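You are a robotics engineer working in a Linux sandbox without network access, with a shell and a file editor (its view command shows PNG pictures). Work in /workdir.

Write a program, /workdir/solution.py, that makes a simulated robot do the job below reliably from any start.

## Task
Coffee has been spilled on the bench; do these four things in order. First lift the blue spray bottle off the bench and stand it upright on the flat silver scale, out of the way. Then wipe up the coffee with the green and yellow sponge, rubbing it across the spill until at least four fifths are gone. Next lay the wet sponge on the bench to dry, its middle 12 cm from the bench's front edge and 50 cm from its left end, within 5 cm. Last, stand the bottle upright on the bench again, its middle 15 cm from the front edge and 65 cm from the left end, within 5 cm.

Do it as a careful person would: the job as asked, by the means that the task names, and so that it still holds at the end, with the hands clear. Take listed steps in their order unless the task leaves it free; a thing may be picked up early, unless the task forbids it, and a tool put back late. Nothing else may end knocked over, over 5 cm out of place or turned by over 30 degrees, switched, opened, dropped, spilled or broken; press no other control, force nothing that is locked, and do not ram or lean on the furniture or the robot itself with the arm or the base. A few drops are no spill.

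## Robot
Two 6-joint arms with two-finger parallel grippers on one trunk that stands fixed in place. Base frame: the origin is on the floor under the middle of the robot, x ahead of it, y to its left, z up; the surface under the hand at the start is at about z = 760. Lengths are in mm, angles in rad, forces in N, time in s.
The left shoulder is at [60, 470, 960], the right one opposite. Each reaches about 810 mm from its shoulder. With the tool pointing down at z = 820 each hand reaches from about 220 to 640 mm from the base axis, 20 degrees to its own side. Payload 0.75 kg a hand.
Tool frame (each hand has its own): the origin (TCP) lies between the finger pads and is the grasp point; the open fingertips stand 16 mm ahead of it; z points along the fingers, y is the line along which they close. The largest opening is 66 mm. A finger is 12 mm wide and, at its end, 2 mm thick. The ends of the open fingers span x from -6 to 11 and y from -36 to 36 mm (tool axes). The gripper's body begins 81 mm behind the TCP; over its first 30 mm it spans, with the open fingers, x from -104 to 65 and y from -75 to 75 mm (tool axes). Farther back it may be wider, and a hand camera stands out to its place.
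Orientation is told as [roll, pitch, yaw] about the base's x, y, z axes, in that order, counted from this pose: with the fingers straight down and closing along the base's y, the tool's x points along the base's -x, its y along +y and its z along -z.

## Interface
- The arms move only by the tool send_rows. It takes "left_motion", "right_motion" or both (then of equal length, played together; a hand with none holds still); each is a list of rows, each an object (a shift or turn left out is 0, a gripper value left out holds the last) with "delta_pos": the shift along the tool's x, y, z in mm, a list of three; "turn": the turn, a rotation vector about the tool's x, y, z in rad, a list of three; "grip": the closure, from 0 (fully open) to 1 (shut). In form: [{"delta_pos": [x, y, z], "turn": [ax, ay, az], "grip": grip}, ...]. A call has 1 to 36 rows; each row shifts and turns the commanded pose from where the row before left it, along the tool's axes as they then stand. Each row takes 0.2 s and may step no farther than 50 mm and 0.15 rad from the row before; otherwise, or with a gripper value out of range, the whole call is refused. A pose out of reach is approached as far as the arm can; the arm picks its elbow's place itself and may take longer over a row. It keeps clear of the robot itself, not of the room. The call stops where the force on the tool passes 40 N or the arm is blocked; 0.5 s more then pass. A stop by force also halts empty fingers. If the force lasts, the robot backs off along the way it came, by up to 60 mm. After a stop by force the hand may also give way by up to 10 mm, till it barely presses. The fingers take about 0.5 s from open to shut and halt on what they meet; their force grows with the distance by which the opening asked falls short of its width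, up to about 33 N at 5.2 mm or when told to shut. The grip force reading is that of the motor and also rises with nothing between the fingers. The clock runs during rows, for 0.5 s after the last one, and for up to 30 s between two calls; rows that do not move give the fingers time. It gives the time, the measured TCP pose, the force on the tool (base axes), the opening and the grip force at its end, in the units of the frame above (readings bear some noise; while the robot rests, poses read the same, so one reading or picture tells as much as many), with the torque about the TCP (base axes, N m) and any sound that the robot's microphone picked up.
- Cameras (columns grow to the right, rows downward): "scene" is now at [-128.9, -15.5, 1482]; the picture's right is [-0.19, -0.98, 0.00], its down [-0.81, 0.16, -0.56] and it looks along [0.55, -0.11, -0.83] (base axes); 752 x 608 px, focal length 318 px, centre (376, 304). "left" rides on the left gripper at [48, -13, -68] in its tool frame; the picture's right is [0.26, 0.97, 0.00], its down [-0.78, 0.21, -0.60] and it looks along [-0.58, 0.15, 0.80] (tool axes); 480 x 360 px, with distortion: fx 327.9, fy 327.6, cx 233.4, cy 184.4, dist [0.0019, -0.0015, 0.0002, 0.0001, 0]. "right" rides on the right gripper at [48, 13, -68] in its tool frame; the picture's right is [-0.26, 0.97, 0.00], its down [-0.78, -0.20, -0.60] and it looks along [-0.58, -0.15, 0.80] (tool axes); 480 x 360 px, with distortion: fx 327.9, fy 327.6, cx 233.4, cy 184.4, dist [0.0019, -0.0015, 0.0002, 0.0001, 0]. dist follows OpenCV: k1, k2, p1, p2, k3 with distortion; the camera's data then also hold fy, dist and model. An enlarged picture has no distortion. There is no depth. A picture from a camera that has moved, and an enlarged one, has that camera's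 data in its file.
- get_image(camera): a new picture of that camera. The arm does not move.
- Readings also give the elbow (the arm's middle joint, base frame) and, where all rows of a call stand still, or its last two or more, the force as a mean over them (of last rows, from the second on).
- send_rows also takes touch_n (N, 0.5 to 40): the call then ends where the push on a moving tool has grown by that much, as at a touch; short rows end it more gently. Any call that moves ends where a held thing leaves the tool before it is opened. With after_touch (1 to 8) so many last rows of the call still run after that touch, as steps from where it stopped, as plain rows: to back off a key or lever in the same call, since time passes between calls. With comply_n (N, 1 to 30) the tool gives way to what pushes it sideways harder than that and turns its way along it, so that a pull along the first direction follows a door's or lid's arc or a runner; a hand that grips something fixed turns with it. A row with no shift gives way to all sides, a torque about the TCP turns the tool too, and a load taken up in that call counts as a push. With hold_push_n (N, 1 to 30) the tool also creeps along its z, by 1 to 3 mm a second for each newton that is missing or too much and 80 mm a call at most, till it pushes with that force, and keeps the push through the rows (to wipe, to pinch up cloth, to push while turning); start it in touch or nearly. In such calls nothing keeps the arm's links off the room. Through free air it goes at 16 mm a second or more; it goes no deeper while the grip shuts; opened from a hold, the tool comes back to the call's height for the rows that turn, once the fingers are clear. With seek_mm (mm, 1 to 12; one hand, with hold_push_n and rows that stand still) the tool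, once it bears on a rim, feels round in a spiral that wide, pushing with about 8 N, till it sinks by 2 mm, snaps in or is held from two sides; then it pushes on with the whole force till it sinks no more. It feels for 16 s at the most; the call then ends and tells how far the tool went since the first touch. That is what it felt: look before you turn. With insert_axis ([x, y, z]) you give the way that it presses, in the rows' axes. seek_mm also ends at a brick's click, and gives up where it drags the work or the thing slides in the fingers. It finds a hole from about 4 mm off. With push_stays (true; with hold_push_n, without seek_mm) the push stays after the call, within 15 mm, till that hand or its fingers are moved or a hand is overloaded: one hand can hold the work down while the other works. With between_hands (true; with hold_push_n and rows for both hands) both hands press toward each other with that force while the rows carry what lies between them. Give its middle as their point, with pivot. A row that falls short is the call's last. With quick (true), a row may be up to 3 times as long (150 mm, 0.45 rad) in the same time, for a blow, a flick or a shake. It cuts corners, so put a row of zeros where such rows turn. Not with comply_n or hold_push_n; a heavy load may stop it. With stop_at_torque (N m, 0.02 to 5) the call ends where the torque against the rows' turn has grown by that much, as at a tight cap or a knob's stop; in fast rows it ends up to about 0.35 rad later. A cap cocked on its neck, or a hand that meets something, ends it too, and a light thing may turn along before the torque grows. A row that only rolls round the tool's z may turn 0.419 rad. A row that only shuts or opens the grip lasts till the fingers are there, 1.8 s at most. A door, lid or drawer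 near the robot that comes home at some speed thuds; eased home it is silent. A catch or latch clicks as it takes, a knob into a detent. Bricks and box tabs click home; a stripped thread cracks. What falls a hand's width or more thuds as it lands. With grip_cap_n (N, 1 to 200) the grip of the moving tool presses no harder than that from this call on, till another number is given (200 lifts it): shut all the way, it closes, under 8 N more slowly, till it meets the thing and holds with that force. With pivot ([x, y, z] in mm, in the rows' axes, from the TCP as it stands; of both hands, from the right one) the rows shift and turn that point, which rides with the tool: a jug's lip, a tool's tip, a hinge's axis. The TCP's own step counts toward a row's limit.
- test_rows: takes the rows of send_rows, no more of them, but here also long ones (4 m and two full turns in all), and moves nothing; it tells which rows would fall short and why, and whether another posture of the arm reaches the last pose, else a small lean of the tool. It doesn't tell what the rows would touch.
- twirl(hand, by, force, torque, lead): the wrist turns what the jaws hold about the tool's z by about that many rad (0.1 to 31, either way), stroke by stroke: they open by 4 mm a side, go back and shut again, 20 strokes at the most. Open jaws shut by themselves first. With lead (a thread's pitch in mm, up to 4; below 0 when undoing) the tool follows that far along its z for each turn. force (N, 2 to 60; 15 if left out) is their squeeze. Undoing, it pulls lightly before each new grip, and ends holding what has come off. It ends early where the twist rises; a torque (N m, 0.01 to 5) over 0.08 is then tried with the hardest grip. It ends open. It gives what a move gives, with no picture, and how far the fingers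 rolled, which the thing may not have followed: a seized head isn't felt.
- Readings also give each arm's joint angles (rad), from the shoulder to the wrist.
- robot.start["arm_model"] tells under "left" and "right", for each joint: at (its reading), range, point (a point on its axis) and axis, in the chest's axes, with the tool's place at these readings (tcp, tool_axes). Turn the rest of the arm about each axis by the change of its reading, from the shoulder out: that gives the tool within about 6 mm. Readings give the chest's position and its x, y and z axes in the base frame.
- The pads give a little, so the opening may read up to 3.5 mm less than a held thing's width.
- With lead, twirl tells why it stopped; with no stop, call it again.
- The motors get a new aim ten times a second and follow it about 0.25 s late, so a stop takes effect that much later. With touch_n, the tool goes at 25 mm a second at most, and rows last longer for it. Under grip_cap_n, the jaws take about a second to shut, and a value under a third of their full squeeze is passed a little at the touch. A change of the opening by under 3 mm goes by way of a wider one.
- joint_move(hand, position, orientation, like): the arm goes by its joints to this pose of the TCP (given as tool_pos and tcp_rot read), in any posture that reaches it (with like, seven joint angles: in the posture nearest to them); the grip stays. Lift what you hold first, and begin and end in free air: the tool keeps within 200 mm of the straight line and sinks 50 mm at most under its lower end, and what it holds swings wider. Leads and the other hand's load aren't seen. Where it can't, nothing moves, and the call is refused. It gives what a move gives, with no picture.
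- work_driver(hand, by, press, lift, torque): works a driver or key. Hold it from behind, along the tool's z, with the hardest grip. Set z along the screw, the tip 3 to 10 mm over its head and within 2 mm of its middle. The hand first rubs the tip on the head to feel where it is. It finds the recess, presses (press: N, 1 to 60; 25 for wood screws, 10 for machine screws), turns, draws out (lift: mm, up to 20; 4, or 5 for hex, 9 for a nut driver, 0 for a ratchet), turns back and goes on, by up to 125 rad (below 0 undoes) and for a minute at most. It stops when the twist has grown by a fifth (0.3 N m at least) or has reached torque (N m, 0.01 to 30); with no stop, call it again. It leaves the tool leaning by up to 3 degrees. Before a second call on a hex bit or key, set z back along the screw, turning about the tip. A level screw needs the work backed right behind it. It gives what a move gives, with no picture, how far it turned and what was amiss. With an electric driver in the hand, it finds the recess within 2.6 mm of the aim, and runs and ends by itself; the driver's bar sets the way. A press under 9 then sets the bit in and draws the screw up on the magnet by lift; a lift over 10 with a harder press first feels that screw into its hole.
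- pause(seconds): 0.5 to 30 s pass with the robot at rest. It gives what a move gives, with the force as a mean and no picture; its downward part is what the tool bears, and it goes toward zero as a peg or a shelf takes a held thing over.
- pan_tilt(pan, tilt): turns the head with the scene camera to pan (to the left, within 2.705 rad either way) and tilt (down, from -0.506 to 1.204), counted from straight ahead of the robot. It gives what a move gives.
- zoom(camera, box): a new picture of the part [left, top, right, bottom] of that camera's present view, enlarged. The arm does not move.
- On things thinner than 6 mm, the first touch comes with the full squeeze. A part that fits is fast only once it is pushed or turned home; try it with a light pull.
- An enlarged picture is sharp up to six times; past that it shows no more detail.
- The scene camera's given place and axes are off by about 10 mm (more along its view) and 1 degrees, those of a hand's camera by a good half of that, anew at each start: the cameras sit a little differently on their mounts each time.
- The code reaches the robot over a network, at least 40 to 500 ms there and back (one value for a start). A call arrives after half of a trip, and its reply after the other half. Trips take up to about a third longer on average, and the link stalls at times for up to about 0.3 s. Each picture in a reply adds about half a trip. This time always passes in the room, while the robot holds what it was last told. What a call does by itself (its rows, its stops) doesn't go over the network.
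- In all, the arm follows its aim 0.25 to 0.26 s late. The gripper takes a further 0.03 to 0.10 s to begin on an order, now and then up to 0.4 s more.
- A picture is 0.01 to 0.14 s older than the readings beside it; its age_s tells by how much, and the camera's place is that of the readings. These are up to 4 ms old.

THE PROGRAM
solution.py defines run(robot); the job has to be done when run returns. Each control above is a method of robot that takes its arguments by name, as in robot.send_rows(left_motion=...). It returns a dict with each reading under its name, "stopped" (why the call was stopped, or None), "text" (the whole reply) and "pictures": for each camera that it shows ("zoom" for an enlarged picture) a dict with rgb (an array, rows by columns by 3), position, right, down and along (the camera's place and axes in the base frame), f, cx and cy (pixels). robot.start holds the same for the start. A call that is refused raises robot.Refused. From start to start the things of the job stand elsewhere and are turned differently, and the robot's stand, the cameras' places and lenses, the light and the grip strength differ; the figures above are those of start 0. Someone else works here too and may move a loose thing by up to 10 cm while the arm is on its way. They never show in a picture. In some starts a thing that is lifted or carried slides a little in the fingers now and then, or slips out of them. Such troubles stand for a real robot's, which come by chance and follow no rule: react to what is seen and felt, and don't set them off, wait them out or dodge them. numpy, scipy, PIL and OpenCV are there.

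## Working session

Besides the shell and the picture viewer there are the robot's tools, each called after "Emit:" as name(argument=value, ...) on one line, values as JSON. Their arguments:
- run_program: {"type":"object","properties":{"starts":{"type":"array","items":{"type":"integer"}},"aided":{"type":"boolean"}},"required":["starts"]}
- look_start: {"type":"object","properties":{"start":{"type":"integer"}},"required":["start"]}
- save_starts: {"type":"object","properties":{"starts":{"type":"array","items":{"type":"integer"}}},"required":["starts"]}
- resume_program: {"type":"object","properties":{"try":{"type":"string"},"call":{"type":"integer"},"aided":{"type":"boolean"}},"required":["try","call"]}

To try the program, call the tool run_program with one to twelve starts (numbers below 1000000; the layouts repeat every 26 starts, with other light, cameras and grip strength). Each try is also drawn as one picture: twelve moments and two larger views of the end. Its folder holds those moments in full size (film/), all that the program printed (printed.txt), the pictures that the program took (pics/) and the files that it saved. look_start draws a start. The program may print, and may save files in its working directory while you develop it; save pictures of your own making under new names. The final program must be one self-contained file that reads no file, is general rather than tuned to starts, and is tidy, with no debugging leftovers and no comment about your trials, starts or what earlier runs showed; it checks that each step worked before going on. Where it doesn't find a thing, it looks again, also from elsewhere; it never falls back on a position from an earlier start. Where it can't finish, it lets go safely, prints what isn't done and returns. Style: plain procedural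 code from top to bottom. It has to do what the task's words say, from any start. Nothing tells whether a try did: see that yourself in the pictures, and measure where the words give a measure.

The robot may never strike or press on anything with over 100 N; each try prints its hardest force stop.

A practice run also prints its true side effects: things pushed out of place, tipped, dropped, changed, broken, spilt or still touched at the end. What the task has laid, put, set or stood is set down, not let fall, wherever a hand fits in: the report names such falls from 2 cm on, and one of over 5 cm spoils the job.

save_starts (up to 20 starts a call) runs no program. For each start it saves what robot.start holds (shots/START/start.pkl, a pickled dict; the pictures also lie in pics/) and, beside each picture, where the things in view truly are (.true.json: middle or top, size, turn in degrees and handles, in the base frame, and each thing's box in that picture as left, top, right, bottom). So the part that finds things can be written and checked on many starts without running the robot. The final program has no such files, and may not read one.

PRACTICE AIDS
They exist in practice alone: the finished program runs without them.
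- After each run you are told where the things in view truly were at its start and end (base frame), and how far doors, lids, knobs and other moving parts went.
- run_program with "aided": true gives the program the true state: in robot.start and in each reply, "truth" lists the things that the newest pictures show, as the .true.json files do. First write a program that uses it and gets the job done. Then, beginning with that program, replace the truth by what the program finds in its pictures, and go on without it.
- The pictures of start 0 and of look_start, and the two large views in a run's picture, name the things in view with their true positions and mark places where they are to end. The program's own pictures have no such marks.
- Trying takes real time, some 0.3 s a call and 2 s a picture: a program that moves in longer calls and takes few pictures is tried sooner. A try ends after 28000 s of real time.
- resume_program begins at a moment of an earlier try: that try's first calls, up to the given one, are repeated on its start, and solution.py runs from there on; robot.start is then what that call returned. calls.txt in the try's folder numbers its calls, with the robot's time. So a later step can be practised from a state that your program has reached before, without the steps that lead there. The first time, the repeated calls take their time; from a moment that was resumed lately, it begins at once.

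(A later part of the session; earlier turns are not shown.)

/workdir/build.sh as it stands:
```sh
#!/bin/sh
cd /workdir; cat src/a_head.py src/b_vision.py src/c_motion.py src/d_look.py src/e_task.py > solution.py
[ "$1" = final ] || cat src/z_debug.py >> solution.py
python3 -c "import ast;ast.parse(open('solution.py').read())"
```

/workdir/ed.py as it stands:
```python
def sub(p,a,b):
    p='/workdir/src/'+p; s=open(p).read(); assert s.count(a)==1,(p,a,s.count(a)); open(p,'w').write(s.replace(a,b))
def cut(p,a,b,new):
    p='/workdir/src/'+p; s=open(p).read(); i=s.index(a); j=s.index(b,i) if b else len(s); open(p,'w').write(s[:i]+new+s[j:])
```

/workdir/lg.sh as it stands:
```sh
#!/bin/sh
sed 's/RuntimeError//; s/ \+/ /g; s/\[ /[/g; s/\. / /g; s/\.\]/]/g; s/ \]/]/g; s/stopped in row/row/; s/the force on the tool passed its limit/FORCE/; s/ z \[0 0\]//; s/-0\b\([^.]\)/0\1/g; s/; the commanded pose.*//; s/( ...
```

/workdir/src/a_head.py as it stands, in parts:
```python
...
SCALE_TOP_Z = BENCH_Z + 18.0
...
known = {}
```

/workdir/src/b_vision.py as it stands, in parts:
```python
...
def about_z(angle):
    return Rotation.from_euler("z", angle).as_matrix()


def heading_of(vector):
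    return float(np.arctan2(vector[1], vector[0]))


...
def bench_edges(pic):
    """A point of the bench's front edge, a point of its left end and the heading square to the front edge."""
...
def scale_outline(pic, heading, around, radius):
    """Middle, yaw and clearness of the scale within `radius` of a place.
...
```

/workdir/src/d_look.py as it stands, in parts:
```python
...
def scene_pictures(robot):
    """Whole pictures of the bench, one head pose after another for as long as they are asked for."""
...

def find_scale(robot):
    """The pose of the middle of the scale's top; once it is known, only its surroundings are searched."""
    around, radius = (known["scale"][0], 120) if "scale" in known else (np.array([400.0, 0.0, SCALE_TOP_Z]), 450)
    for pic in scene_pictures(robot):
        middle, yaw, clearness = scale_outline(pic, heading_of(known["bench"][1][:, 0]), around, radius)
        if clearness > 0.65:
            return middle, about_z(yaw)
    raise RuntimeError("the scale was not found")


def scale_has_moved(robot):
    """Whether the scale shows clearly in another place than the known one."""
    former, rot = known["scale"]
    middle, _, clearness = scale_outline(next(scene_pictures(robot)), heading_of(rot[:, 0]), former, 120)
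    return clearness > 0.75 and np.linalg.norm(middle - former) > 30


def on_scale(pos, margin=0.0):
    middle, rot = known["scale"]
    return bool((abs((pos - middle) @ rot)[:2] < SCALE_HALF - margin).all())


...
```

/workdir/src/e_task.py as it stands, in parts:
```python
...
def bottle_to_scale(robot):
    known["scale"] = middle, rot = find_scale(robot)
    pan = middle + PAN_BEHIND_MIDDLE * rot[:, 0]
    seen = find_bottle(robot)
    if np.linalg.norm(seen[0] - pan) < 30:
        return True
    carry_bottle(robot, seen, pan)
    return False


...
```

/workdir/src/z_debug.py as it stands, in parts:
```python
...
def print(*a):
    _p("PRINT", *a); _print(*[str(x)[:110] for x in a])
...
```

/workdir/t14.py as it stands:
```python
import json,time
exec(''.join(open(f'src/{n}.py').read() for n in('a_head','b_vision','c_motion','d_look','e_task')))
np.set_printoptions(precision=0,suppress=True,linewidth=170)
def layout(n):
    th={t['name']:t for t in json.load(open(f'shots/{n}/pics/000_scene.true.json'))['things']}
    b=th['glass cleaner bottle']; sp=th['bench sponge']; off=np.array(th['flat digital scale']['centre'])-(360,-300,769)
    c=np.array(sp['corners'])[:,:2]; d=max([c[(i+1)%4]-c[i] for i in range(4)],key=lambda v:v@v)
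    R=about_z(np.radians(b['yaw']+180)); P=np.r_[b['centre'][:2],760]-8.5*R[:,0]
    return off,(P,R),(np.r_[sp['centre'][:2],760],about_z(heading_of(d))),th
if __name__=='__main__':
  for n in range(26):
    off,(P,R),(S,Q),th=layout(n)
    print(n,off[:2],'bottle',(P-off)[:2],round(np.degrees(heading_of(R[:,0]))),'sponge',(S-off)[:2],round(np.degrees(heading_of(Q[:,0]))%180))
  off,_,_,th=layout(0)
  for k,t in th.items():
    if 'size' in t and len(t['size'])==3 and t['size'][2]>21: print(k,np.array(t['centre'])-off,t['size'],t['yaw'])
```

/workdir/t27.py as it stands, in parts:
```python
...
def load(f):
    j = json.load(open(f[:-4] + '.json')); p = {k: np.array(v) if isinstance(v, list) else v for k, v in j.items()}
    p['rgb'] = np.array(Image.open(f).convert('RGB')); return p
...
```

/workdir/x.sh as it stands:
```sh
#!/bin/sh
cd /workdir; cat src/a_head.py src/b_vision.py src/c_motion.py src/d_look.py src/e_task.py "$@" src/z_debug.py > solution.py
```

View /tmp/a.png

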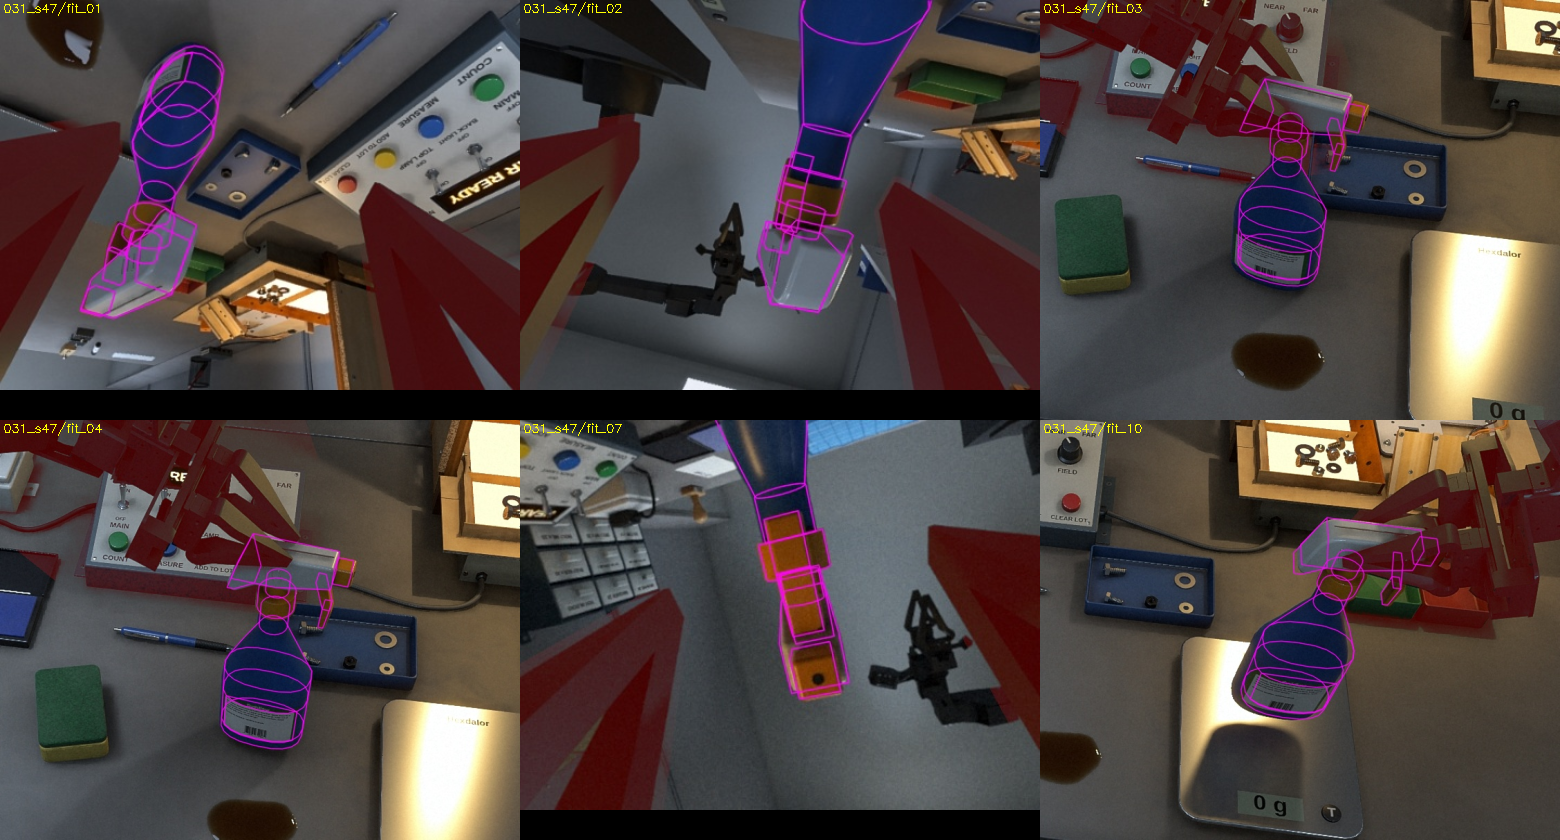

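```bash
cd /workdir && cat > t38.py <<'E'
import re, glob, numpy as np
vec = lambda s: np.array(s.split(), float)
for run in sorted(glob.glob('runs/0[123]*')):
    if run < 'runs/016' or run.startswith('runs/030'): continue
    try: L = open(run + '/log.txt').read().splitlines()
    except: continue
    plan = None
    for i, l in enumerate(L):
        m = re.search(r'plan_(?:carry|grip) -> \(+(?:[\d.]+, )?(\w+), (\S+), (\S+), ', l)
        if m: plan = m.groups()
        m = re.search(r'set_grip -> (2\d\.\d+) \[(.*?)\] (\S+)', l)
        if m:
            ev = ''
            sights = []
            for k in L[i + 1:]:
                if 'set_grip' in k or 'lower_till' in k: break
                if 'PRINT' in k: ev += k.split('PRINT')[1][20:]; break
                s = re.search(r'sight.*? d \[(.*?)\]', k)
                if s: sights.append(round(vec(s.group(1))[2]))
            print(run[5:], plan, m.group(1), m.group(3), sights[1:], ev)
E
python3 t38.py | awk '{ if ($0 ~ /slip|slid|-[1-9][0-9]/) print; n++ } END {print n}'; python3 t38.py | awk '{print $2,$3,$4}' | sort | uniq -c
```

```text
017_start10 ('left', '3.14', '1.16') 23.90 22.9 [-24]  the bottle slid in the fingers
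017_start10 ('left', '3.14', '0.99') 23.90 22.9 [-11, 3, 2] 
017_start19 ('right', '3.14', '0.99') 23.80 32.9 [-10, -20, -3] 
031_start47 ('left', '0.00', '1.16') 24.50 33.3 [-18]  the bottle slid in the fingers
031_start51 ('right', '3.14', '0.83') 23.70 33.3 [-10, -14] 
81
      1 ('left', '0.00', '1.16')
      2 ('left', '0.00', '1.33')
      1 ('left', '3.14', '0.66')
      2 ('left', '3.14', '0.83')
      3 ('left', '3.14', '0.99')
      4 ('left', '3.14', '1.16')
      4 ('left', '3.14', '1.33')
      1 ('right', '0.00', '0.17')
      5 ('right', '0.00', '0.33')
      2 ('right', '0.00', '0.50')
      6 ('right', '0.00', '0.66')
      6 ('right', '0.00', '0.83')
      9 ('right', '0.00', '0.99')
      4 ('right', '0.00', '1.16')
      4 ('right', '0.00', '1.33')
      6 ('right', '3.14', '0.33')
      4 ('right', '3.14', '0.50')
      3 ('right', '3.14', '0.66')
      4 ('right', '3.14', '0.83')
      3 ('right', '3.14', '0.99')
      6 ('right', '3.14', '1.16')
      1 ('right', '3.14', '1.33')
```

```bash
cd /workdir && python3 t38.py | grep "^02[0-9]\|^031" | cut -c1-120; grep -h "PRINT" runs/02[89]*/log.txt | grep -v "All four"; ./lg.sh 029_start37 | sed -n 4,40p
```

```text
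028_start0 ('right', '3.14', '0.66') 23.80 32.9 [0, -4] 
028_start0 ('right', '3.14', '0.33') 23.90 32.7 [-2, -1] 
028_start1 ('right', '0.00', '0.99') 23.80 27.6 [0, 1] 
028_start1 ('right', '0.00', '0.33') 24.10 27.8 [-1, 5] 
028_start10 ('left', '3.14', '1.33') 23.70 23.1 [0, 0] 
028_start10 ('right', '3.14', '1.16') 24.20 22.4 [6, 6] 
028_start10 ('right', '3.14', '1.33') 24.60 23.2 [3, 2] 
028_start12 ('right', '3.14', '0.50') 24.30 24.9 []  the right arm was stopped: stopped in row 2 (right hand): the held 
028_start12 ('right', '3.14', '0.33') 23.90 24.9 [1, 2] 
028_start12 ('right', '3.14', '0.33') 24.30 25.0 [0, -2] 
028_start5 ('left', '3.14', '0.83') 23.80 31.5 [-1, -2] 
028_start5 ('right', '0.00', '1.33') 23.80 31.9 [-1, 1] 
028_start5 ('right', '0.00', '0.83') 23.80 31.7 [0, 0] 
028_start6 ('right', '0.00', '0.83') 23.80 32.9 [-1, -2] 
028_start6 ('right', '0.00', '0.33') 23.80 32.8 [-1, 2] 
029_start30 ('right', '0.00', '0.99') 24.60 30.5 [-1, -2] 
029_start30 ('right', '0.00', '0.83') 24.00 31.0 [0, -2] 
029_start34 ('right', '0.00', '0.83') 24.10 24.1 [2, 5] 
029_start34 ('right', '0.00', '0.33') 24.10 24.0 [1, 5] 
029_start35 ('right', '3.14', '1.16') 24.00 25.4 [0, 1] 
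029_start35 ('right', '3.14', '0.66') 23.80 25.4 [-2, 2] 
029_start37 ('right', '0.00', '1.33') 24.30 21.5 []  the right arm was stopped: stopped in row 7 (right hand): the held 
029_start37 ('right', '0.00', '1.16') 24.00 20.7 [0, 3] 
029_start37 ('right', '0.00', '0.66') 24.00 21.5 [0, -1] 
029_start40 ('right', '0.00', '0.50') 23.80 33.3 [-1, -3] 
029_start40 ('right', '0.00', '0.99') 23.80 33.0 [-4, 1] 
029_start41 ('left', '0.00', '1.33') 24.00 33.2 [-1, -2] 
029_start41 ('right', '3.14', '1.16') 24.20 32.6 [0, -4] 
029_start41 ('right', '3.14', '1.16') 24.20 32.9 [1, 10] 
029_start42 ('right', '0.00', '0.99') 23.70 33.1 [-2, -4] 
029_start42 ('right', '0.00', '0.66') 23.70 33.0 [-3, -2] 
029_start43 ('right', '0.00', '0.50') 24.00 32.9 [-1, -3] 
029_start43 ('right', '0.00', '0.33') 23.80 33.5 [-5, -3] 
031_start33 ('right', '3.14', '0.66') 23.80 21.7 [-3, -2] 
031_start33 ('right', '3.14', '0.33') 23.80 21.7 [-2, 0] 
031_start34 ('right', '0.00', '0.83') 24.10 24.4 [2, 4] 
031_start34 ('right', '0.00', '0.33') 24.10 24.4 [1, -2] 
031_start46 ('right', '3.14', '1.16') 23.80 33.0 [5, 3] 
031_start46 ('right', '3.14', '0.99') 23.80 33.2 [3, 5] 
031_start47 ('left', '0.00', '1.16') 24.50 33.3 [-18]  the bottle slid in the fingers
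031_start47 ('right', '3.14', '1.16') 23.90 33.3 [3, 4] 
031_start48 ('right', '0.00', '1.16') 24.00 27.0 [-1, -2] 
031_start49 ('left', '3.14', '0.83') 23.70 23.3 [-4, 1] 
031_start49 ('right', '0.00', '0.66') 24.00 22.9 [-4, -6] 
031_start49 ('right', '0.00', '0.66') 23.70 23.4 [-4, -8] 
031_start50 ('right', '0.00', '0.83') 23.80 23.9 [-2, 0] 
031_start50 ('right', '0.00', '0.66') 23.80 23.6 [-2, -7] 
031_start51 ('left', '0.00', '1.33') 23.70 32.5 [-4, -5] 
031_start51 ('right', '3.14', '0.83') 23.70 33.3 [-10, -14] 
031_start51 ('right', '3.14', '0.83') 23.70 33.2 [-4, 1] 
[  84.0 c41] PRINT Starting afresh, as the bottle is not where it was seen
[  43.1 c18] PRINT Starting afresh, as the right arm was stopped: stopped in row 2 (right hand): the held thing left the tool; the commanded pose is now the measured one
[ 148.3 c80] PRINT Starting afresh, as the bottle is not where it was seen
[  43.8 c19] PRINT Starting afresh, as the right arm was stopped: stopped in row 7 (right hand): the held thing left the tool; the commanded pose is now the measured one
[  26.4 c11] PRINT Starting afresh, as the bottle is not where it was seen
[ 182.1 c98] PRINT Starting afresh, as the bottle is not where it was seen
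[ 207.3 c113] PRINT Starting afresh, as the bottle is not where it was seen
[ 236.5 c130] PRINT Starting afresh, as the bottle is not where it was seen
[11.2 c4] move r at [309.2 -500 1071.8] err [-0.8 0 1.8] rot 1.2 w 399 F [9 0 3] op 66.0
[12.8 c7] find_scale -> ([398.3 -207.6 778], <yaw 1.6>) 
[12.8 c9] find_bottle -> ([459.3 -22.9 760], <yaw 107.3>) fit0 q [86 79] err [31.8 -3.8 0.5]
[12.8 c9] plan_carry -> ((right, 0.00, 1.33, 1.83), [416.3 -207.1 778]) 
[24.7 c10] move r at [430.3 -170.9 1011.9] err [1.6 -1.2 -10.1] rot 1.5 w 498 F [-16 -10 -7] op 66.0
[24.7 c11] measure -> ([428.1 -18.3 758.3], <yaw 105.7 z [-0.3 1]>) d [-31.2 4.5 -1.7] in tool [-128.7 33.3 88.7] fit1 q [83 75] err [0.8 0.8 -1.4]
[30.5 c12] move r at [454.8 -110.2 1020.6] err [0.9 -0.2 0.3] rot 0.2 w 492 F [-18 -6 0] op 66.0
[32.8 c13] move r at [453.2 -108.5 932.9] err [-0.7 1.5 1.2] rot 0.2 w 480 F [5 0 4] op 66.0
[32.8 c14] measure -> ([417.3 -11.1 757.8], <yaw 105.7 z [0.1 1]>) d [-10.8 7.2 -0.5] in tool [-56.6 7.9 91.9] fit2 q [80 70] err [-10 8.1 -1.8]
[37.7 c15] move r at [420.9 -24 966.2] err [0.3 -1.3 -2.6] rot 0.5 w 492 F [-2 -3 -7] op 66.0
[39.2 c16] set_grip -> 24.30 [421.6 -23.1 967.8] 21.5
[39.2 c17] sight_bottle -> ([457.8 -23.6 760], <yaw 105.8 z [0 0]>) d [40.5 -12.5 0] fit3 q [91 79] err [31.5 -4.4 -0.5]
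[41.2 c18] move r at [420.4 -24.1 967.8] err [-1.2 -1 -12] rot 1.1 w 493 F [-2 1 -7] op 24.0
[43.8 c19] send RAISED ('the right arm was stopped: row 7 (right hand): the held thing left the tool
[43.8 c19] move RAISED ('the right arm was stopped: row 7 (right hand): the held thing left the tool
[43.8 c19] PRINT Starting afresh, as the right arm was stopped: row 7 (right hand): the held thing left the tool
[45.4 c20] set_grip -> 65.70 [421.2 -22.8 1018.8] 0.1
[47.4 c21] move r at [440.7 -90.3 1044] err [0.9 0.2 -4.9] rot 0.5 w 492 F [17 9 -3] op 65.7
[55.2 c22] move r at [307.8 -500.8 1070.4] err [-2.2 -0.8 0.4] rot 1.0 w 398 F [-7 2 -8] op 65.7
[55.2 c22] let_go 
[55.2 c23] find_scale -> ([398.3 -207.6 778], <yaw 1.6>) 
[55.2 c25] find_bottle -> ([453.2 -25.2 760], <yaw 103.8>) fit4 q [88 79] err [31.2 -3.9 0.5]
[55.2 c25] plan_carry -> ((right, 0.00, 1.16, 1.83), [416.3 -207.1 778]) 
[62.9 c26] move r at [374 -153.9 1017.3] err [-0.9 -0.8 -4.7] rot 1.3 w 461 F [-10 -10 -5] op 65.7
[62.9 c27] measure -> ([424.7 -16.5 758.7], <yaw 102.8 z [-0.3 1.2]>) d [-28.5 8.7 -1.3] in tool [-122.3 29.1 91.7] fit5 q [83 75] err [2.8 4.8 -0.9]
[68.8 c28] move r at [447.9 -110.4 1020.5] err [1.8 0.2 -0.2] rot 0.5 w 486 F [-17 -6 -3] op 65.7
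[70.8 c29] move r at [447 -110 954.2] err [0.9 0.6 0.9] rot 0.4 w 471 F [4 1 5] op 65.7
[70.8 c30] measure -> ([412.2 -15.4 756.9], <yaw 102.8 z [-0.2 1.8]>) d [-12.5 1 -1.9] in tool [-49.9 12.6 87.1] fit6 q [90 73] err [-9.6 5.8 -2.9]
[75.8 c31] move r at [415 -26.2 968.4] err [0.1 0.9 0.5] rot 0.1 w 487 F [-14 -12 -1] op 65.7
[77.4 c32] set_grip -> 24.00 [415.7 -25.6 968.4] 20.7
[77.4 c33] sight_bottle -> ([452 -25.4 760], <yaw 102.9 z [0 0]>) d [-0.7 2.5 0] fit7 q [92 79] err [31.1 -4.1 -0.5]
[79.3 c34] move r at [414 -27.7 968.4] err [-1.7 -2.1 -12] rot 1.3 w 488 F [-4 -2 -14] op 24.0
[82.8 c36] move r at [415.7 -25.7 1011.7] err [0 -0.1 1.3] rot 0.5 w 497 F [3 2 -12] op 24.0
[82.8 c37] sight_bottle -> ([455.9 -21.5 802.9], <yaw 101.9 z [-0.9 -0.7]>) d [3.9 4 -0.4] fit8 q [91 82] err [36.2 -3.2 -1.6] tilt 2
[87.3 c38] move r at [379.6 -207.7 1015.2] err [-0.4 -0.4 4.8] rot 1.1 w 399 F [17 6 -9] op 24.0
[87.3 c39] sight_bottle -> ([428.2 -206.6 810.1], <yaw 104.3 z [-2.7 -0.2]>) d [12.2 0.9 3.3] fit9 q [91 74] err [44.1 -7.3 2.6] tilt 3
[90.2 c40] move r at [367 -208 992.7] err [-0.7 0.2 1.6] rot 0.3 w 381 F [3 -1 1] op 24.0
```

```bash
cd /workdir && cat > t39.py <<'E'
from t27 import *
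import os, re
from multiprocessing import Pool
DY = {**dict.fromkeys((0,1,6,7,8,12,17), (0,0)), **dict.fromkeys((14,22), (0,50)), **dict.fromkeys((3,4,5,9,11,16,20,21,23,24), (0,100)), **dict.fromkeys((13,25), (0,150)), **dict.fromkeys((10,15,18,19), (50,150)), 2: (0,200)}
def work(run):
    n = int(run.split('start')[1]); scenes = sorted(glob.glob(run + '/pics/*_scene.png'))[1:]
    pic = load(scenes[1]); h = bench_edges(pic)[2]
    m, yaw, c = scale_outline(pic, h, np.array([400., 0, SCALE_TOP_Z]), 450)
    false = max(scale_outline(pic, h, m + (0, d, 0), 150)[2] for d in (-240, 240, 480))
    out = f'{run[5:]} first {c:.2f} off {(m[:2] - (360, -300) - np.array(DY[n % 26])).round()} false {false:.2f} |'
    for f in scenes[2:6]:
        pic = load(f); m2, _, c2 = scale_outline(pic, yaw, m, 120); c3 = scale_outline(pic, yaw, m, 12)[2]
        c4 = scale_outline(pic, yaw, m + (0, 60, 0), 12)[2]; c5 = scale_outline(pic, yaw, m + (-50, 0, 0), 12)[2]
        out += f' [{np.linalg.norm(m2 - m):.0f} {c2:.2f} {c3:.2f} ({c4:.2f} {c5:.2f})]'
    return out
if __name__ == '__main__':
    for o in Pool(2).imap(work, sorted(glob.glob('runs/02[89]*') + glob.glob('runs/031*'))): print(o)
E
time OMP_NUM_THREADS=1 python3 t39.py
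```

```text
028_start0 first 0.89 off [-2. -5.] false 0.42 | [0 0.89 0.89 (0.43 0.58)] [0 0.85 0.85 (0.44 0.55)] [0 0.85 0.85 (0.46 0.58)] [0 0.85 0.85 (0.46 0.56)]
028_start1 first 0.86 off [  1. -17.] false 0.46 | [0 0.87 0.87 (0.42 0.68)] [3 0.85 0.85 (0.42 0.64)] [3 0.85 0.85 (0.40 0.63)] [3 0.86 0.85 (0.42 0.63)]
028_start10 first 1.06 off [ 2. 12.] false 0.53 | [0 1.06 1.06 (0.55 0.67)] [0 1.05 1.06 (0.51 0.67)] [0 1.05 1.06 (0.50 0.67)] [0 1.05 1.05 (0.50 0.67)]
028_start12 first 0.90 off [-14.  10.] false 0.44 | [0 0.90 0.91 (0.47 0.64)] [0 0.90 0.91 (0.46 0.64)] [0 0.90 0.91 (0.46 0.64)] [3 0.86 0.87 (0.40 0.62)]
028_start5 first 0.98 off [ 9. -3.] false 0.46 | [0 0.98 0.98 (0.56 0.63)] [0 0.98 0.98 (0.50 0.63)] [0 0.98 0.99 (0.51 0.66)] [0 0.91 0.91 (0.54 0.59)]
028_start6 first 0.90 off [ 5. -8.] false 0.42 | [0 0.90 0.91 (0.48 0.67)] [0 0.88 0.88 (0.39 0.64)] [0 0.88 0.88 (0.40 0.65)] [0 0.88 0.88 (0.40 0.64)]
029_start30 first 0.97 off [-7. 17.] false 0.43 | [0 0.97 0.96 (0.64 0.49)] [4 0.84 0.83 (0.37 0.49)] [4 0.84 0.84 (0.39 0.46)] [3 0.84 0.84 (0.40 0.49)]
029_start34 first 0.79 off [ 18. -25.] false 0.43 | [2 0.78 0.78 (0.35 0.69)] [3 0.75 0.76 (0.34 0.65)] [3 0.75 0.76 (0.35 0.63)] [3 0.76 0.76 (0.36 0.66)]
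029_start35 first 0.99 off [ 2. -2.] false 0.40 | [0 0.99 0.99 (0.59 0.65)] [0 0.89 0.89 (0.56 0.65)] [2 0.88 0.89 (0.56 0.67)] [0 0.89 0.89 (0.57 0.66)]
029_start37 first 0.99 off [38. -8.] false 0.45 | [0 1.00 1.00 (0.58 0.71)] [0 1.00 0.99 (0.56 0.70)] [0 0.99 1.00 (0.56 0.71)] [2 0.86 0.88 (0.36 0.67)]
029_start40 first 0.94 off [-2. 11.] false 0.40 | [0 0.94 0.93 (0.51 0.60)] [0 0.94 0.93 (0.51 0.59)] [0 0.94 0.93 (0.51 0.59)] [0 0.84 0.84 (0.43 0.52)]
029_start41 first 1.06 off [-7. 15.] false 0.55 | [3 1.07 1.07 (0.57 0.69)] [3 1.08 1.07 (0.49 0.69)] [3 1.07 1.08 (0.49 0.71)] [3 0.88 0.90 (0.43 0.60)]
029_start42 first 1.01 off [9. 5.] false 0.47 | [0 1.01 1.01 (0.57 0.65)] [0 0.89 0.89 (0.44 0.59)] [0 0.88 0.89 (0.42 0.59)] [0 0.89 0.89 (0.43 0.59)]
029_start43 first 0.84 off [-4. 20.] false 0.41 | [0 0.84 0.83 (0.47 0.64)] [2 0.79 0.81 (0.42 0.56)] [2 0.78 0.79 (0.43 0.56)] [7 0.87 0.86 (0.46 0.64)]
031_start33 first 0.84 off [11. 17.] false 0.40 | [0 0.85 0.84 (0.52 0.59)] [0 0.79 0.78 (0.47 0.59)] [0 0.82 0.82 (0.44 0.59)] [0 0.82 0.82 (0.45 0.60)]
031_start34 first 0.79 off [ 18. -25.] false 0.43 | [2 0.78 0.78 (0.35 0.69)] [0 0.76 0.76 (0.29 0.69)] [0 0.76 0.76 (0.34 0.66)] [0 0.76 0.76 (0.36 0.66)]
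031_start46 first 0.78 off [30.  5.] false 0.46 | [0 0.79 0.79 (0.51 0.64)] [4 0.75 0.76 (0.30 0.69)] [2 0.74 0.75 (0.21 0.54)] [2 0.74 0.74 (0.21 0.58)]
031_start47 first 0.85 off [24. 18.] false 0.43 | [0 0.85 0.84 (0.44 0.69)] [0 0.85 0.84 (0.44 0.69)] [0 0.85 0.84 (0.45 0.68)] [40 0.74 0.71 (0.35 0.74)]
031_start48 first 0.95 off [12.  5.] false 0.41 | [0 0.95 0.95 (0.52 0.62)] [0 0.85 0.85 (0.39 0.54)] [0 0.88 0.89 (0.52 0.57)] [0 0.88 0.88 (0.53 0.59)]
031_start49 first 0.92 off [-28.  17.] false 0.46 | [0 0.92 0.92 (0.59 0.36)] [0 0.92 0.92 (0.53 0.37)] [0 0.92 0.92 (0.52 0.37)] [2 0.75 0.75 (0.33 0.42)]
031_start50 first 0.92 off [-14.  12.] false 0.48 | [0 0.92 0.93 (0.64 0.52)] [0 0.80 0.81 (0.34 0.58)] [0 0.81 0.81 (0.36 0.48)] [0 0.81 0.82 (0.35 0.49)]
031_start51 first 1.04 off [16. -9.] false 0.42 | [0 1.04 1.04 (0.62 0.59)] [0 1.04 1.04 (0.56 0.61)] [0 1.04 1.05 (0.54 0.55)] [2 0.86 0.84 (0.33 0.58)]
real	1m21.058s
user	2m32.089s
sys	0m2.318s
```

```bash
cd /workdir && python3 - <<'E'
from ed import *
cut('d_look.py','def find_scale(robot):','def on_scale(','''def find_scale(robot):
    """The pose of the middle of the scale's top."""
    heading = heading_of(known["bench"][1][:, 0])
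    for pic in scene_pictures(robot):
        middle, yaw, clearness = scale_outline(pic, heading, np.array([400.0, 0.0, SCALE_TOP_Z]), 450)
        if clearness > 0.62:
            return middle, about_z(yaw)
    raise RuntimeError("the scale was not found")


def scale_has_moved(robot):
    """Whether the scale shows much more clearly in another place than in the known one."""
    former, rot = known["scale"]
    pic = next(scene_pictures(robot))
    middle, _, clearness = scale_outline(pic, heading_of(rot[:, 0]), former, 120)
    in_place = scale_outline(pic, heading_of(rot[:, 0]), former, 12)[2]
    return clearness > max(in_place + 0.12, 0.62) and np.linalg.norm(middle - former) > 30


''')
sub('e_task.py','''    known["scale"] = middle, rot = find_scale(robot)
''','''    if "scale" not in known or scale_has_moved(robot):
        known["scale"] = find_scale(robot)
    middle, rot = known["scale"]
''')
E
./lg.sh 031_start34 | grep -B6 -A6 "RAISED" | head -40; echo; ./lg.sh 031_start49 | grep -v " move \|set_grip\|lower_till\|scale_outl" | cut -c1-140
```

```text
[105.3 c51] move l at [311.5 194.5 801.6] err [-2.2 1.1 1.2] rot 0.6 w 300 F [6 -5 -10] op 51.8
[109.8 c52] move l at [347.7 -95.5 795.5] err [4.8 2.5 -4.9] rot 0.7 w 521 F [-9 18 4] op 51.8
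[111.8 c53] move l at [343.5 -98 776.1] err [0.6 0 2.7] rot 0.5 w 520 F [-3 7 11] op 51.8
[114.2 c54] move l at [279.1 -99.9 776.7] err [7.2 -1.9 3.3] rot 1.2 w 492 F [9 -13 -5] op 52.2
[116.4 c55] move l at [327.2 -111.3 776] err [-15.7 -7.1 2.6] rot 1.6 w 527 F [-16 21 15] op 45.1
[118.4 c56] move l at [289.7 -105 776.4] err [17.8 5.4 3] rot 1.7 w 501 F [12 -15 -1] op 46.2
[120.0 c57] send RAISED ('the left arm was stopped: row 5 (left hand): FORCE at 40 N 
[124.8 c59] move l at [340.8 -110 779] err [-2.1 0.4 5.6] rot 0.3 w 530 F [-11 18 5] op 45.9
[127.2 c60] move l at [277.1 -104.5 776.7] err [5.2 -0.3 3.3] rot 0.5 w 496 F [10 -16 -6] op 45.9
[128.9 c61] move l at [298.5 -107.5 776.4] err [-8.9 -3.3 3] rot 0.7 w 508 F [-12 16 10] op 45.5
[130.5 c62] move l at [311.7 -99.6 790.4] err [4.3 4.6 -10] rot 0.9 w 509 F [0 -3 -9] op 45.9
[133.7 c63] move l at [334 81.4 805] err [-1.3 -1.8 4.6] rot 0.7 w 366 F [8 -11 -8] op 45.9
[133.7 c64] coffee_left -> <0 mean 0> 

[14.1 c6] find_scale -> ([331.8 -183 778], <yaw -1.8 z [0 0]>) 
[14.1 c8] find_bottle -> ([400.1 -3.7 760], <yaw 123.5>) fit0 q [73 74] err [-34.6 10.4 0.5]
[14.1 c8] plan_carry -> ((left, 3.14, 0.83, -1.57), [369.4 -36.1 760]) 
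[27.1 c10] measure -> ([440 -20.4 758.5], <yaw 123.5 z [-0.9 -1.6]>) d [39.9 -16.8 -1.5] in tool [-150.8 35.2 95.5] fit1 q [83 83] err [5.3 
[33.7 c13] measure -> ([431.2 -24.5 763.5], <yaw 122.5 z [-0.9 -0.1]>) d [-8.8 -4.1 5] in tool [-69.4 10.6 76.3] fit2 q [89 84] err [-3.4 -1
[41.8 c17] sight -> ([403.1 -2.3 760], <yaw 122.8 z [0 0]>) d [-28 22.2 0] fit3 q [93 75] err [-31.5 10.9 -0.5] tilt 1
[47.6 c21] sight -> ([412.7 -5 800.7], <yaw 123.6 z [-2.3 0.5]>) d [8.4 -1.6 -4.3] fit4 q [92 76] err [-24 11.1 -5.1] tilt 1
[51.4 c23] sight -> ([376.4 -42.1 807.5], <yaw 89.9 z [-1.7 1.4]>) d [8.2 -7.5 0.9] fit5 q [85 74] err [-25.6 9.4 -4.2] tilt 2
[75.8 c36] find_scale -> ([331.8 -183 778], <yaw 0.2>) 
[75.8 c38] find_bottle -> ([361.9 -40.6 760], <yaw 90.0>) fit6 q [77 71] err [-33.1 10.9 0.5]
[75.8 c38] plan_carry -> ((right, 0.00, 0.66, 1.57), [349.8 -182.9 778]) 
[83.6 c40] measure -> ([396.7 -41.4 759.8], <yaw 88.6 z [-0.6 -0.2]>) d [34.8 -0.8 -0.2] in tool [-146.9 -35.3 90.2] fit7 q [85 75] err [1.9
[89.2 c43] measure -> ([399.2 -42.6 759.5], <yaw 88.2 z [-0.5 0.6]>) d [2.5 -1.2 -0.3] in tool [-64.2 -23.7 76] fit8 q [88 74] err [4.5 8.9 
[97.3 c47] sight -> ([366 -40 760], <yaw 88.2>) d [-5.2 -19.7 0] fit9 q [76 73] err [-31.8 11.5 -0.5] tilt 1
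[101.7 c50] sight -> ([374 -37.2 795.3], <yaw 88.4 z [-1.2 -1.2]>) d [6.5 2.9 -4.5] fit10 q [76 75] err [-25.8 14.3 -5] tilt 1
[105.7 c53] sight -> ([358.6 -173.4 801.2], <yaw 88.8 z [-2.3 -1.8]>) d [11.8 9.5 -5.8] fit11 q [78 70] err [-21.2 18.1 -6.1] tilt 2
[126.3 c63] find_scale -> ([334.3 -183.1 778], <yaw -1.8 z [0 0]>) 
[145.7 c77] find_bottle -> ([341.2 -178.2 778], <yaw 89.9>) fit12 q [78 66] err [-26.8 19.3 0.5]
[150.2 c80] find_spill -> <3451 mean [285.1 7.4 760]> 
[150.2 c81] coffee_left -> <3451 mean [285.1 7.4 760]> 
[150.2 c83] find_sponge -> ({..}, ([352.8 293.4 760], <yaw 109.1>)) fit13 q [94 56] err [-30.2 3.4 0]
[150.2 c83] plan_carry -> ((left, 3.14, 0.17, -1.05), [320 12.7 760]) 
[161.3 c86] measure -> ([384.8 292.2 759.9], <yaw 109.0 z [-0.4 -0.4]>) d [31.9 -1.2 -0.1] in tool [-26.6 -2.7 107.5] fit14 q [99 14] err [1
[166.4 c88] measure -> ([382.2 280.9 762.6], <yaw 108.6 z [-0.9 -0.2]>) d [-2.6 -11.3 2.7] in tool [-3.5 -6.5 40.8] fit15 q [100 0] err [-0.
[178.6 c92] measure -> ([398.8 291.1 761.1], <yaw 112.4 z [-0.8 -0.1]>) d [-3.3 3.6 -1.8] in tool [6.4 -1 5] fit16 q [99 0] err [-1.2 -0.9 1
[211.2 c106] coffee_left -> <0 mean 0> 
[213.2 c108] sight -> ([328.6 155.4 781.1], <yaw -60.5>) d [9 11.1 0.4] fit17 q [89 61] err [-25.4 8.4 0.1]
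[221.1 c112] sponge_clings -> True fit18 q [99 0] truth [348.0, 138.0, 788.0]
[228.1 c115] sponge_clings -> False fit19 q [99 0] truth [346.0, 135.0, 776.0]
[239.2 c121] find_sponge -> ({..}, ([317.2 142.2 760], <yaw -55.4>)) fit20 q [93 55] err [-28.8 7.2 0]
[259.5 c135] find_bottle -> ([340.7 -178.3 778], <yaw 89.9>) fit21 q [78 66] err [-27.3 19.2 0.5]
[259.5 c135] plan_carry -> ((right, 0.00, 0.66, 1.31), [350.2 -7.4 760]) 
[267.7 c137] measure -> ([371.9 -186.5 777.5], <yaw 88.9 z [-0.3 0.1]>) d [31.2 -8.2 -0.5] in tool [-131.7 -32 97.8] fit22 q [83 75] err [4.
[274.5 c140] measure -> ([371.9 -186.8 776.8], <yaw 88.3 z [0 1.1]>) d [0 -0.3 -0.7] in tool [-64.1 -20.2 76.9] fit23 q [85 76] err [4.2 10.
[283.3 c144] sight -> ([344.6 -178 778], <yaw 88.2>) d [4.6 7.6 0] fit24 q [77 69] err [-25.1 19.5 -0.5] tilt 1
[286.8 c147] sight -> ([352.6 -178.7 798], <yaw 87.1 z [-1.4 -0.5]>) d [7.3 -0.1 -4.1] fit25 q [80 72] err [-19 19.8 -4.4] tilt 1
[291.2 c149] sight -> ([359.9 -9.4 793], <yaw 73.8 z [-1.7 -1.1]>) d [7.9 -2.4 -7.7] fit26 q [80 77] err [-15.7 17.7 -6.3]
[315.2 c163] find_bottle -> ([334.6 -12.2 760], <yaw 73.4>) fit27 q [75 72] err [-33 9.9 0.5]
[315.2 c165] find_sponge -> ({..}, ([317.1 142.2 760], <yaw 124.3>)) fit28 q [94 54] err [-28.9 7.2 0]
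[315.2 c165] PRINT All four steps are done.
```

```bash
cd /workdir && ./build.sh && (OMP_NUM_THREADS=1 timeout 500 python3 mock.py 0 | tail -5)
```

```text
22/0 r0.7/67 Sl0.6/25 r0.3/29 | bend -0.35  roll 2.18  rate 0.14  w 537.85  rows 513 t2 []
23/0 l0.5/48* r0.8/67 Sl0.3/20 r0.4/38 | bend -0.26  roll 2.15  rate 0.18  w 545.15  rows 620 t1 []
24/0 r0.5/57 Sl0.4/20 r0.3/38 | bend -0.40  roll 1.96  rate 0.18  w 539.54  rows 504 t0 []
25/0 l0.6/67* r0.5/48 Sl0.2/5 r0.4/48 | bend -0.39  roll 2.13  rate 0.17  w 551.25  rows 596 t1 []
1 flagged of 26
```

Emit:
run_program(starts=[52,53,54,55,56,57,58,59,60,61,62,63], aided=false)

```text
start 52: the program ran to its end; ended at 240 s after 131 calls; force stops 0; side effects: none; picture: runs/033_start52/film.png
truly, at the start (base frame, mm): glass cleaner bottle middle [436.0, -102.0, 872.0], turned 76.0 degrees; flat digital scale pan top [378.0, -300.0, 778.0], turned -90.0 degrees; bench sponge middle [333.0, 193.0, 776.0]; bench front top [410.0, -450.0, 760.0], turned -90.0 degrees; glass cleaner bottle trigger middle [428.0, -132.0, 940.0], turned to -0.0 degrees (shut 0.0, open 20.0); flat digital scale middle [360.0, -300.0, 769.0], turned -90.0 degrees; pen middle [525.0, 0.0, 765.0], turned -94.0 degrees; ink pad middle [528.0, 210.0, 767.0], turned -90.0 degrees; flat digital scale tare button middle [274.0, -355.0, 779.0], slid to -0.0 (shut 0.0, open 2.0); count key middle [625.0, 81.0, 804.0], slid to -0.0 (shut 0.0, open 4.0); measure key middle [625.0, 27.0, 804.0], slid to -0.0 (shut 0.0, open 4.0); undersize washer middle [519.0, -222.0, 765.0], turned -90.0 degrees; black hex nut middle [520.0, -183.0, 767.0], turned -70.0 degrees; ink pad lid middle [602.0, 210.0, 765.0], turned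 to 182.0 degrees (shut 0.0, open 182.0); add to lot key middle [625.0, -27.0, 804.0], slid to -0.0 (shut 0.0, open 4.0); blue dust cloth middle [350.0, 389.0, 764.0], its own corners [[234.0, 493.0, 764.0], [245.0, 276.0, 763.0], [463.0, 287.0, 767.0], [453.0, 502.0, 765.0]], 100% lying open
truly, at the end (base frame, mm): glass cleaner bottle middle [373.0, -123.0, 872.0], turned 78.0 degrees; flat digital scale pan top [378.0, -300.0, 778.0], turned -90.0 degrees; bench sponge middle [342.0, 36.0, 776.0]; bench front top [410.0, -450.0, 760.0], turned -90.0 degrees; blue dust cloth middle [350.0, 389.0, 764.0], its own corners [[234.0, 493.0, 764.0], [245.0, 276.0, 763.0], [463.0, 287.0, 767.0], [453.0, 502.0, 765.0]], 100% lying open; flat digital scale tare button middle [274.0, -355.0, 779.0], slid to -0.0 (shut 0.0, open 2.0); flat digital scale middle [360.0, -300.0, 769.0], turned -90.0 degrees; glass cleaner bottle trigger middle [367.0, -153.0, 940.0], turned to -0.0 degrees (shut 0.0, open 20.0); old yellow lot card middle [528.0, 420.0, 760.0], its own corners [[493.0, 485.0, 760.0], [487.0, 358.0, 760.0], [563.0, 354.0, 760.0], [569.0, 481.0, 760.0]], 100% lying open; red reject tray middle [594.0, -512.0, 774.0], turned -90.0 degrees; green pass tray middle [594.0, -435.0, 774.0], turned -90.0 degrees; white lot card middle [620.0, 380.0, 760.0], turned -86.0 degrees; ink pad middle [528.0, 210.0, 767.0], turned -90.0 degrees
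truly, parts that move: glass cleaner bottle trigger turns from 0 (shut) to 20 (open) degrees: -0 at the start, -0 to -0 on the way, -0 at the end; flat digital scale tare button slides from 0 (shut) to 2 (open) mm: -0 at the start, -0 to -0 on the way, -0 at the end; count key slides from 0 (shut) to 4 (open) mm: -0 at the start, -0 to -0 on the way, -0 at the end; measure key slides from 0 (shut) to 4 (open) mm: -0 at the start, -0 to -0 on the way, -0 at the end; ink pad lid turns from 0 (shut) to 182 (open) degrees: 182 at the start, 182 to 182 on the way, 182 at the end; add to lot key slides from 0 (shut) to 4 (open) mm: -0 at the start, -0 to -0 on the way, -0 at the end; clear lot key slides from 0 (shut) to 4 (open) mm: -0 at the start, -0 to -0 on the way, -0 at the end; top lamp switch turns from -22 (shut) to 22 (open) degrees: 22 at the start, 22 to 22 on the way, 22 at the end
All four steps are done.

start 53: the program ran to its end; ended at 272 s after 123 calls; force stops 0; side effects: none; picture: runs/033_start53/film.png
truly, at the start (base frame, mm): glass cleaner bottle middle [422.0, -81.0, 872.0], turned -65.0 degrees; flat digital scale pan top [378.0, -300.0, 778.0], turned -90.0 degrees; bench sponge middle [394.0, 132.0, 776.0]; bench front top [410.0, -450.0, 760.0], turned -90.0 degrees; glass cleaner bottle trigger middle [409.0, -54.0, 940.0], turned to -0.0 degrees (shut 0.0, open 20.0); flat digital scale middle [360.0, -300.0, 769.0], turned -90.0 degrees; flat digital scale tare button middle [274.0, -355.0, 779.0], slid to -0.0 (shut 0.0, open 2.0); undersize washer middle [519.0, -222.0, 765.0], turned -90.0 degrees; black hex nut middle [520.0, -183.0, 767.0], turned -70.0 degrees; blue goods tray middle [540.0,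 -180.0, 771.0], turned -90.0 degrees; pen middle [525.0, 0.0, 765.0], turned -94.0 degrees; large washer middle [560.0, -220.0, 765.0], turned -90.0 degrees; long hex bolt middle [560.0, -140.0, 769.0], turned 10.0 degrees; ink pad middle [528.0, 210.0, 767.0], turned -90.0 degrees; measure key middle [625.0, 27.0, 804.0], slid to -0.0 (shut 0.0, open 4.0); count key middle [625.0, 81.0, 804.0], slid to -0.0 (shut 0.0, open 4.0)
truly, at the end (base frame, mm): glass cleaner bottle middle [370.0, -76.0, 872.0], turned -119.0 degrees; flat digital scale pan top [378.0, -300.0, 778.0], turned -90.0 degrees; bench sponge middle [327.0, 67.0, 776.0]; bench front top [410.0, -450.0, 760.0], turned -90.0 degrees; blue dust cloth middle [350.0, 389.0, 764.0], its own corners [[234.0, 493.0, 764.0], [245.0, 276.0, 763.0], [463.0, 287.0, 767.0], [453.0, 502.0, 765.0]], 100% lying open; flat digital scale tare button middle [274.0, -355.0, 779.0], slid to -0.0 (shut 0.0, open 2.0); flat digital scale middle [360.0, -300.0, 769.0], turned -90.0 degrees; old yellow lot card middle [528.0, 420.0, 760.0], its own corners [[493.0, 485.0, 760.0], [487.0, 358.0, 760.0], [563.0, 354.0, 760.0], [569.0, 481.0, 760.0]], 100% lying open; red reject tray middle [594.0, -512.0, 774.0], turned -90.0 degrees; green pass tray middle [594.0, -435.0, 774.0], turned -90.0 degrees; white lot card middle [620.0, 380.0, 760.0], turned -86.0 degrees; ink pad middle [528.0, 210.0, 767.0], turned -90.0 degrees
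truly, parts that move: glass cleaner bottle trigger turns from 0 (shut) to 20 (open) degrees: -0 at the start, -0 to -0 on the way, -0 at the end; flat digital scale tare button slides from 0 (shut) to 2 (open) mm: -0 at the start, -0 to -0 on the way, -0 at the end; measure key slides from 0 (shut) to 4 (open) mm: -0 at the start, -0 to -0 on the way, -0 at the end; count key slides from 0 (shut) to 4 (open) mm: -0 at the start, -0 to -0 on the way, -0 at the end; clear lot key slides from 0 (shut) to 4 (open) mm: -0 at the start, -0 to -0 on the way, -0 at the end; add to lot key slides from 0 (shut) to 4 (open) mm: -0 at the start, -0 to -0 on the way, -0 at the end; top lamp switch turns from -22 (shut) to 22 (open) degrees: 22 at the start, 22 to 22 on the way, 22 at the end; field knob turns from -35 (shut) to 35 (open) degrees: -35 at the start, -35 to -35 on the way, -35 at the end
Starting afresh, as the fingers are not round the sponge
All four steps are done.

start 54: the program ran to its end; ended at 180 s after 114 calls; force stops 0; side effects: none; picture: runs/033_start54/film.png
truly, at the start (base frame, mm): glass cleaner bottle middle [440.0, 117.0, 872.0], turned -71.0 degrees; flat digital scale pan top [378.0, -100.0, 778.0], turned -90.0 degrees; bench sponge middle [348.0, 229.0, 776.0]; bench front top [410.0, -250.0, 760.0], turned -90.0 degrees; glass cleaner bottle trigger middle [430.0, 146.0, 940.0], turned to -0.0 degrees (shut 0.0, open 20.0); flat digital scale middle [360.0, -100.0, 769.0], turned -90.0 degrees; flat digital scale tare button middle [274.0, -155.0, 779.0], slid to -0.0 (shut 0.0, open 2.0); black hex nut middle [520.0, 17.0, 767.0], turned -70.0 degrees; undersize washer middle [519.0, -22.0, 765.0],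 turned -90.0 degrees; thin hex bolt middle [516.0, 58.0, 768.0], turned -12.0 degrees; blue goods tray middle [540.0, 20.0, 771.0], turned -90.0 degrees; large washer middle [560.0, -20.0, 765.0], turned -90.0 degrees; long hex bolt middle [560.0, 60.0, 769.0], turned 10.0 degrees; ink pad middle [528.0, 410.0, 767.0], turned -90.0 degrees; blue dust cloth middle [350.0, 589.0, 764.0], its own corners [[234.0, 693.0, 764.0], [245.0, 476.0, 763.0], [463.0, 487.0, 767.0], [453.0, 702.0, 765.0]], 100% lying open; clear lot key middle [625.0, 119.0, 804.0], slid to -0.0 (shut 0.0, open 4.0)
truly, at the end (base frame, mm): glass cleaner bottle middle [369.0, 110.0, 872.0], turned -75.0 degrees; flat digital scale pan top [378.0, -100.0, 778.0], turned -90.0 degrees; bench sponge middle [339.0, 265.0, 776.0]; bench front top [410.0, -250.0, 760.0], turned -90.0 degrees; blue dust cloth middle [350.0, 589.0, 764.0], its own corners [[234.0, 693.0, 764.0], [245.0, 476.0, 763.0], [463.0, 487.0, 767.0], [453.0, 702.0, 765.0]], 100% lying open; glass cleaner bottle trigger middle [361.0, 140.0, 940.0], turned to -0.0 degrees (shut 0.0, open 20.0); ink pad middle [528.0, 410.0, 767.0], turned -90.0 degrees; old yellow lot card middle [528.0, 620.0, 760.0], its own corners [[493.0, 685.0, 760.0], [487.0, 559.0, 760.0], [563.0, 555.0, 760.0], [569.0, 681.0, 760.0]], 100% lying open; ink pad lid middle [602.0, 410.0, 765.0], turned to 182.0 degrees (shut 0.0, open 182.0); count key middle [625.0, 281.0, 804.0], slid to -0.0 (shut 0.0, open 4.0); pen middle [525.0, 200.0, 765.0], turned -94.0 degrees
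truly, parts that move: glass cleaner bottle trigger turns from 0 (shut) to 20 (open) degrees: -0 at the start, -0 to -0 on the way, -0 at the end; flat digital scale tare button slides from 0 (shut) to 2 (open) mm: -0 at the start, -0 to -0 on the way, -0 at the end; clear lot key slides from 0 (shut) to 4 (open) mm: -0 at the start, -0 to -0 on the way, -0 at the end; ink pad lid turns from 0 (shut) to 182 (open) degrees: 182 at the start, 182 to 182 on the way, 182 at the end; count key slides from 0 (shut) to 4 (open) mm: -0 at the start, -0 to -0 on the way, -0 at the end; measure key slides from 0 (shut) to 4 (open) mm: -0 at the start, -0 to -0 on the way, -0 at the end; back light switch turns from -22 (shut) to 22 (open) degrees: 22 at the start, 22 to 22 on the way, 22 at the end; top lamp switch turns from -22 (shut) to 22 (open) degrees: 22 at the start, 22 to 22 on the way, 22 at the end
All four steps are done.

start 55: the program ran to its end; ended at 195 s after 102 calls; force stops 0; side effects: none; picture: runs/033_start55/film.png
truly, at the start (base frame, mm): glass cleaner bottle middle [403.0, 18.0, 872.0], turned -83.0 degrees; flat digital scale pan top [378.0, -200.0, 778.0], turned -90.0 degrees; bench sponge middle [374.0, 219.0, 776.0]; bench front top [410.0, -350.0, 760.0], turned -90.0 degrees; glass cleaner bottle trigger middle [399.0, 49.0, 940.0], turned to -0.0 degrees (shut 0.0, open 20.0); flat digital scale middle [360.0, -200.0, 769.0], turned -90.0 degrees; flat digital scale tare button middle [274.0, -255.0, 779.0], slid to -0.0 (shut 0.0, open 2.0); undersize washer middle [519.0, -122.0, 765.0], turned -90.0 degrees; black hex nut middle [520.0, -83.0, 767.0], turned -70.0 degrees; blue goods tray middle [540.0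, -80.0, 771.0], turned -90.0 degrees; ink pad middle [528.0, 310.0, 767.0], turned -90.0 degrees; large washer middle [560.0, -120.0, 765.0], turned -90.0 degrees; long hex bolt middle [560.0, -40.0, 769.0], turned 10.0 degrees; pen middle [525.0, 100.0, 765.0], turned -94.0 degrees; count key middle [625.0, 181.0, 804.0], slid to -0.0 (shut 0.0, open 4.0); measure key middle [625.0, 127.0, 804.0], slid to -0.0 (shut 0.0, open 4.0)
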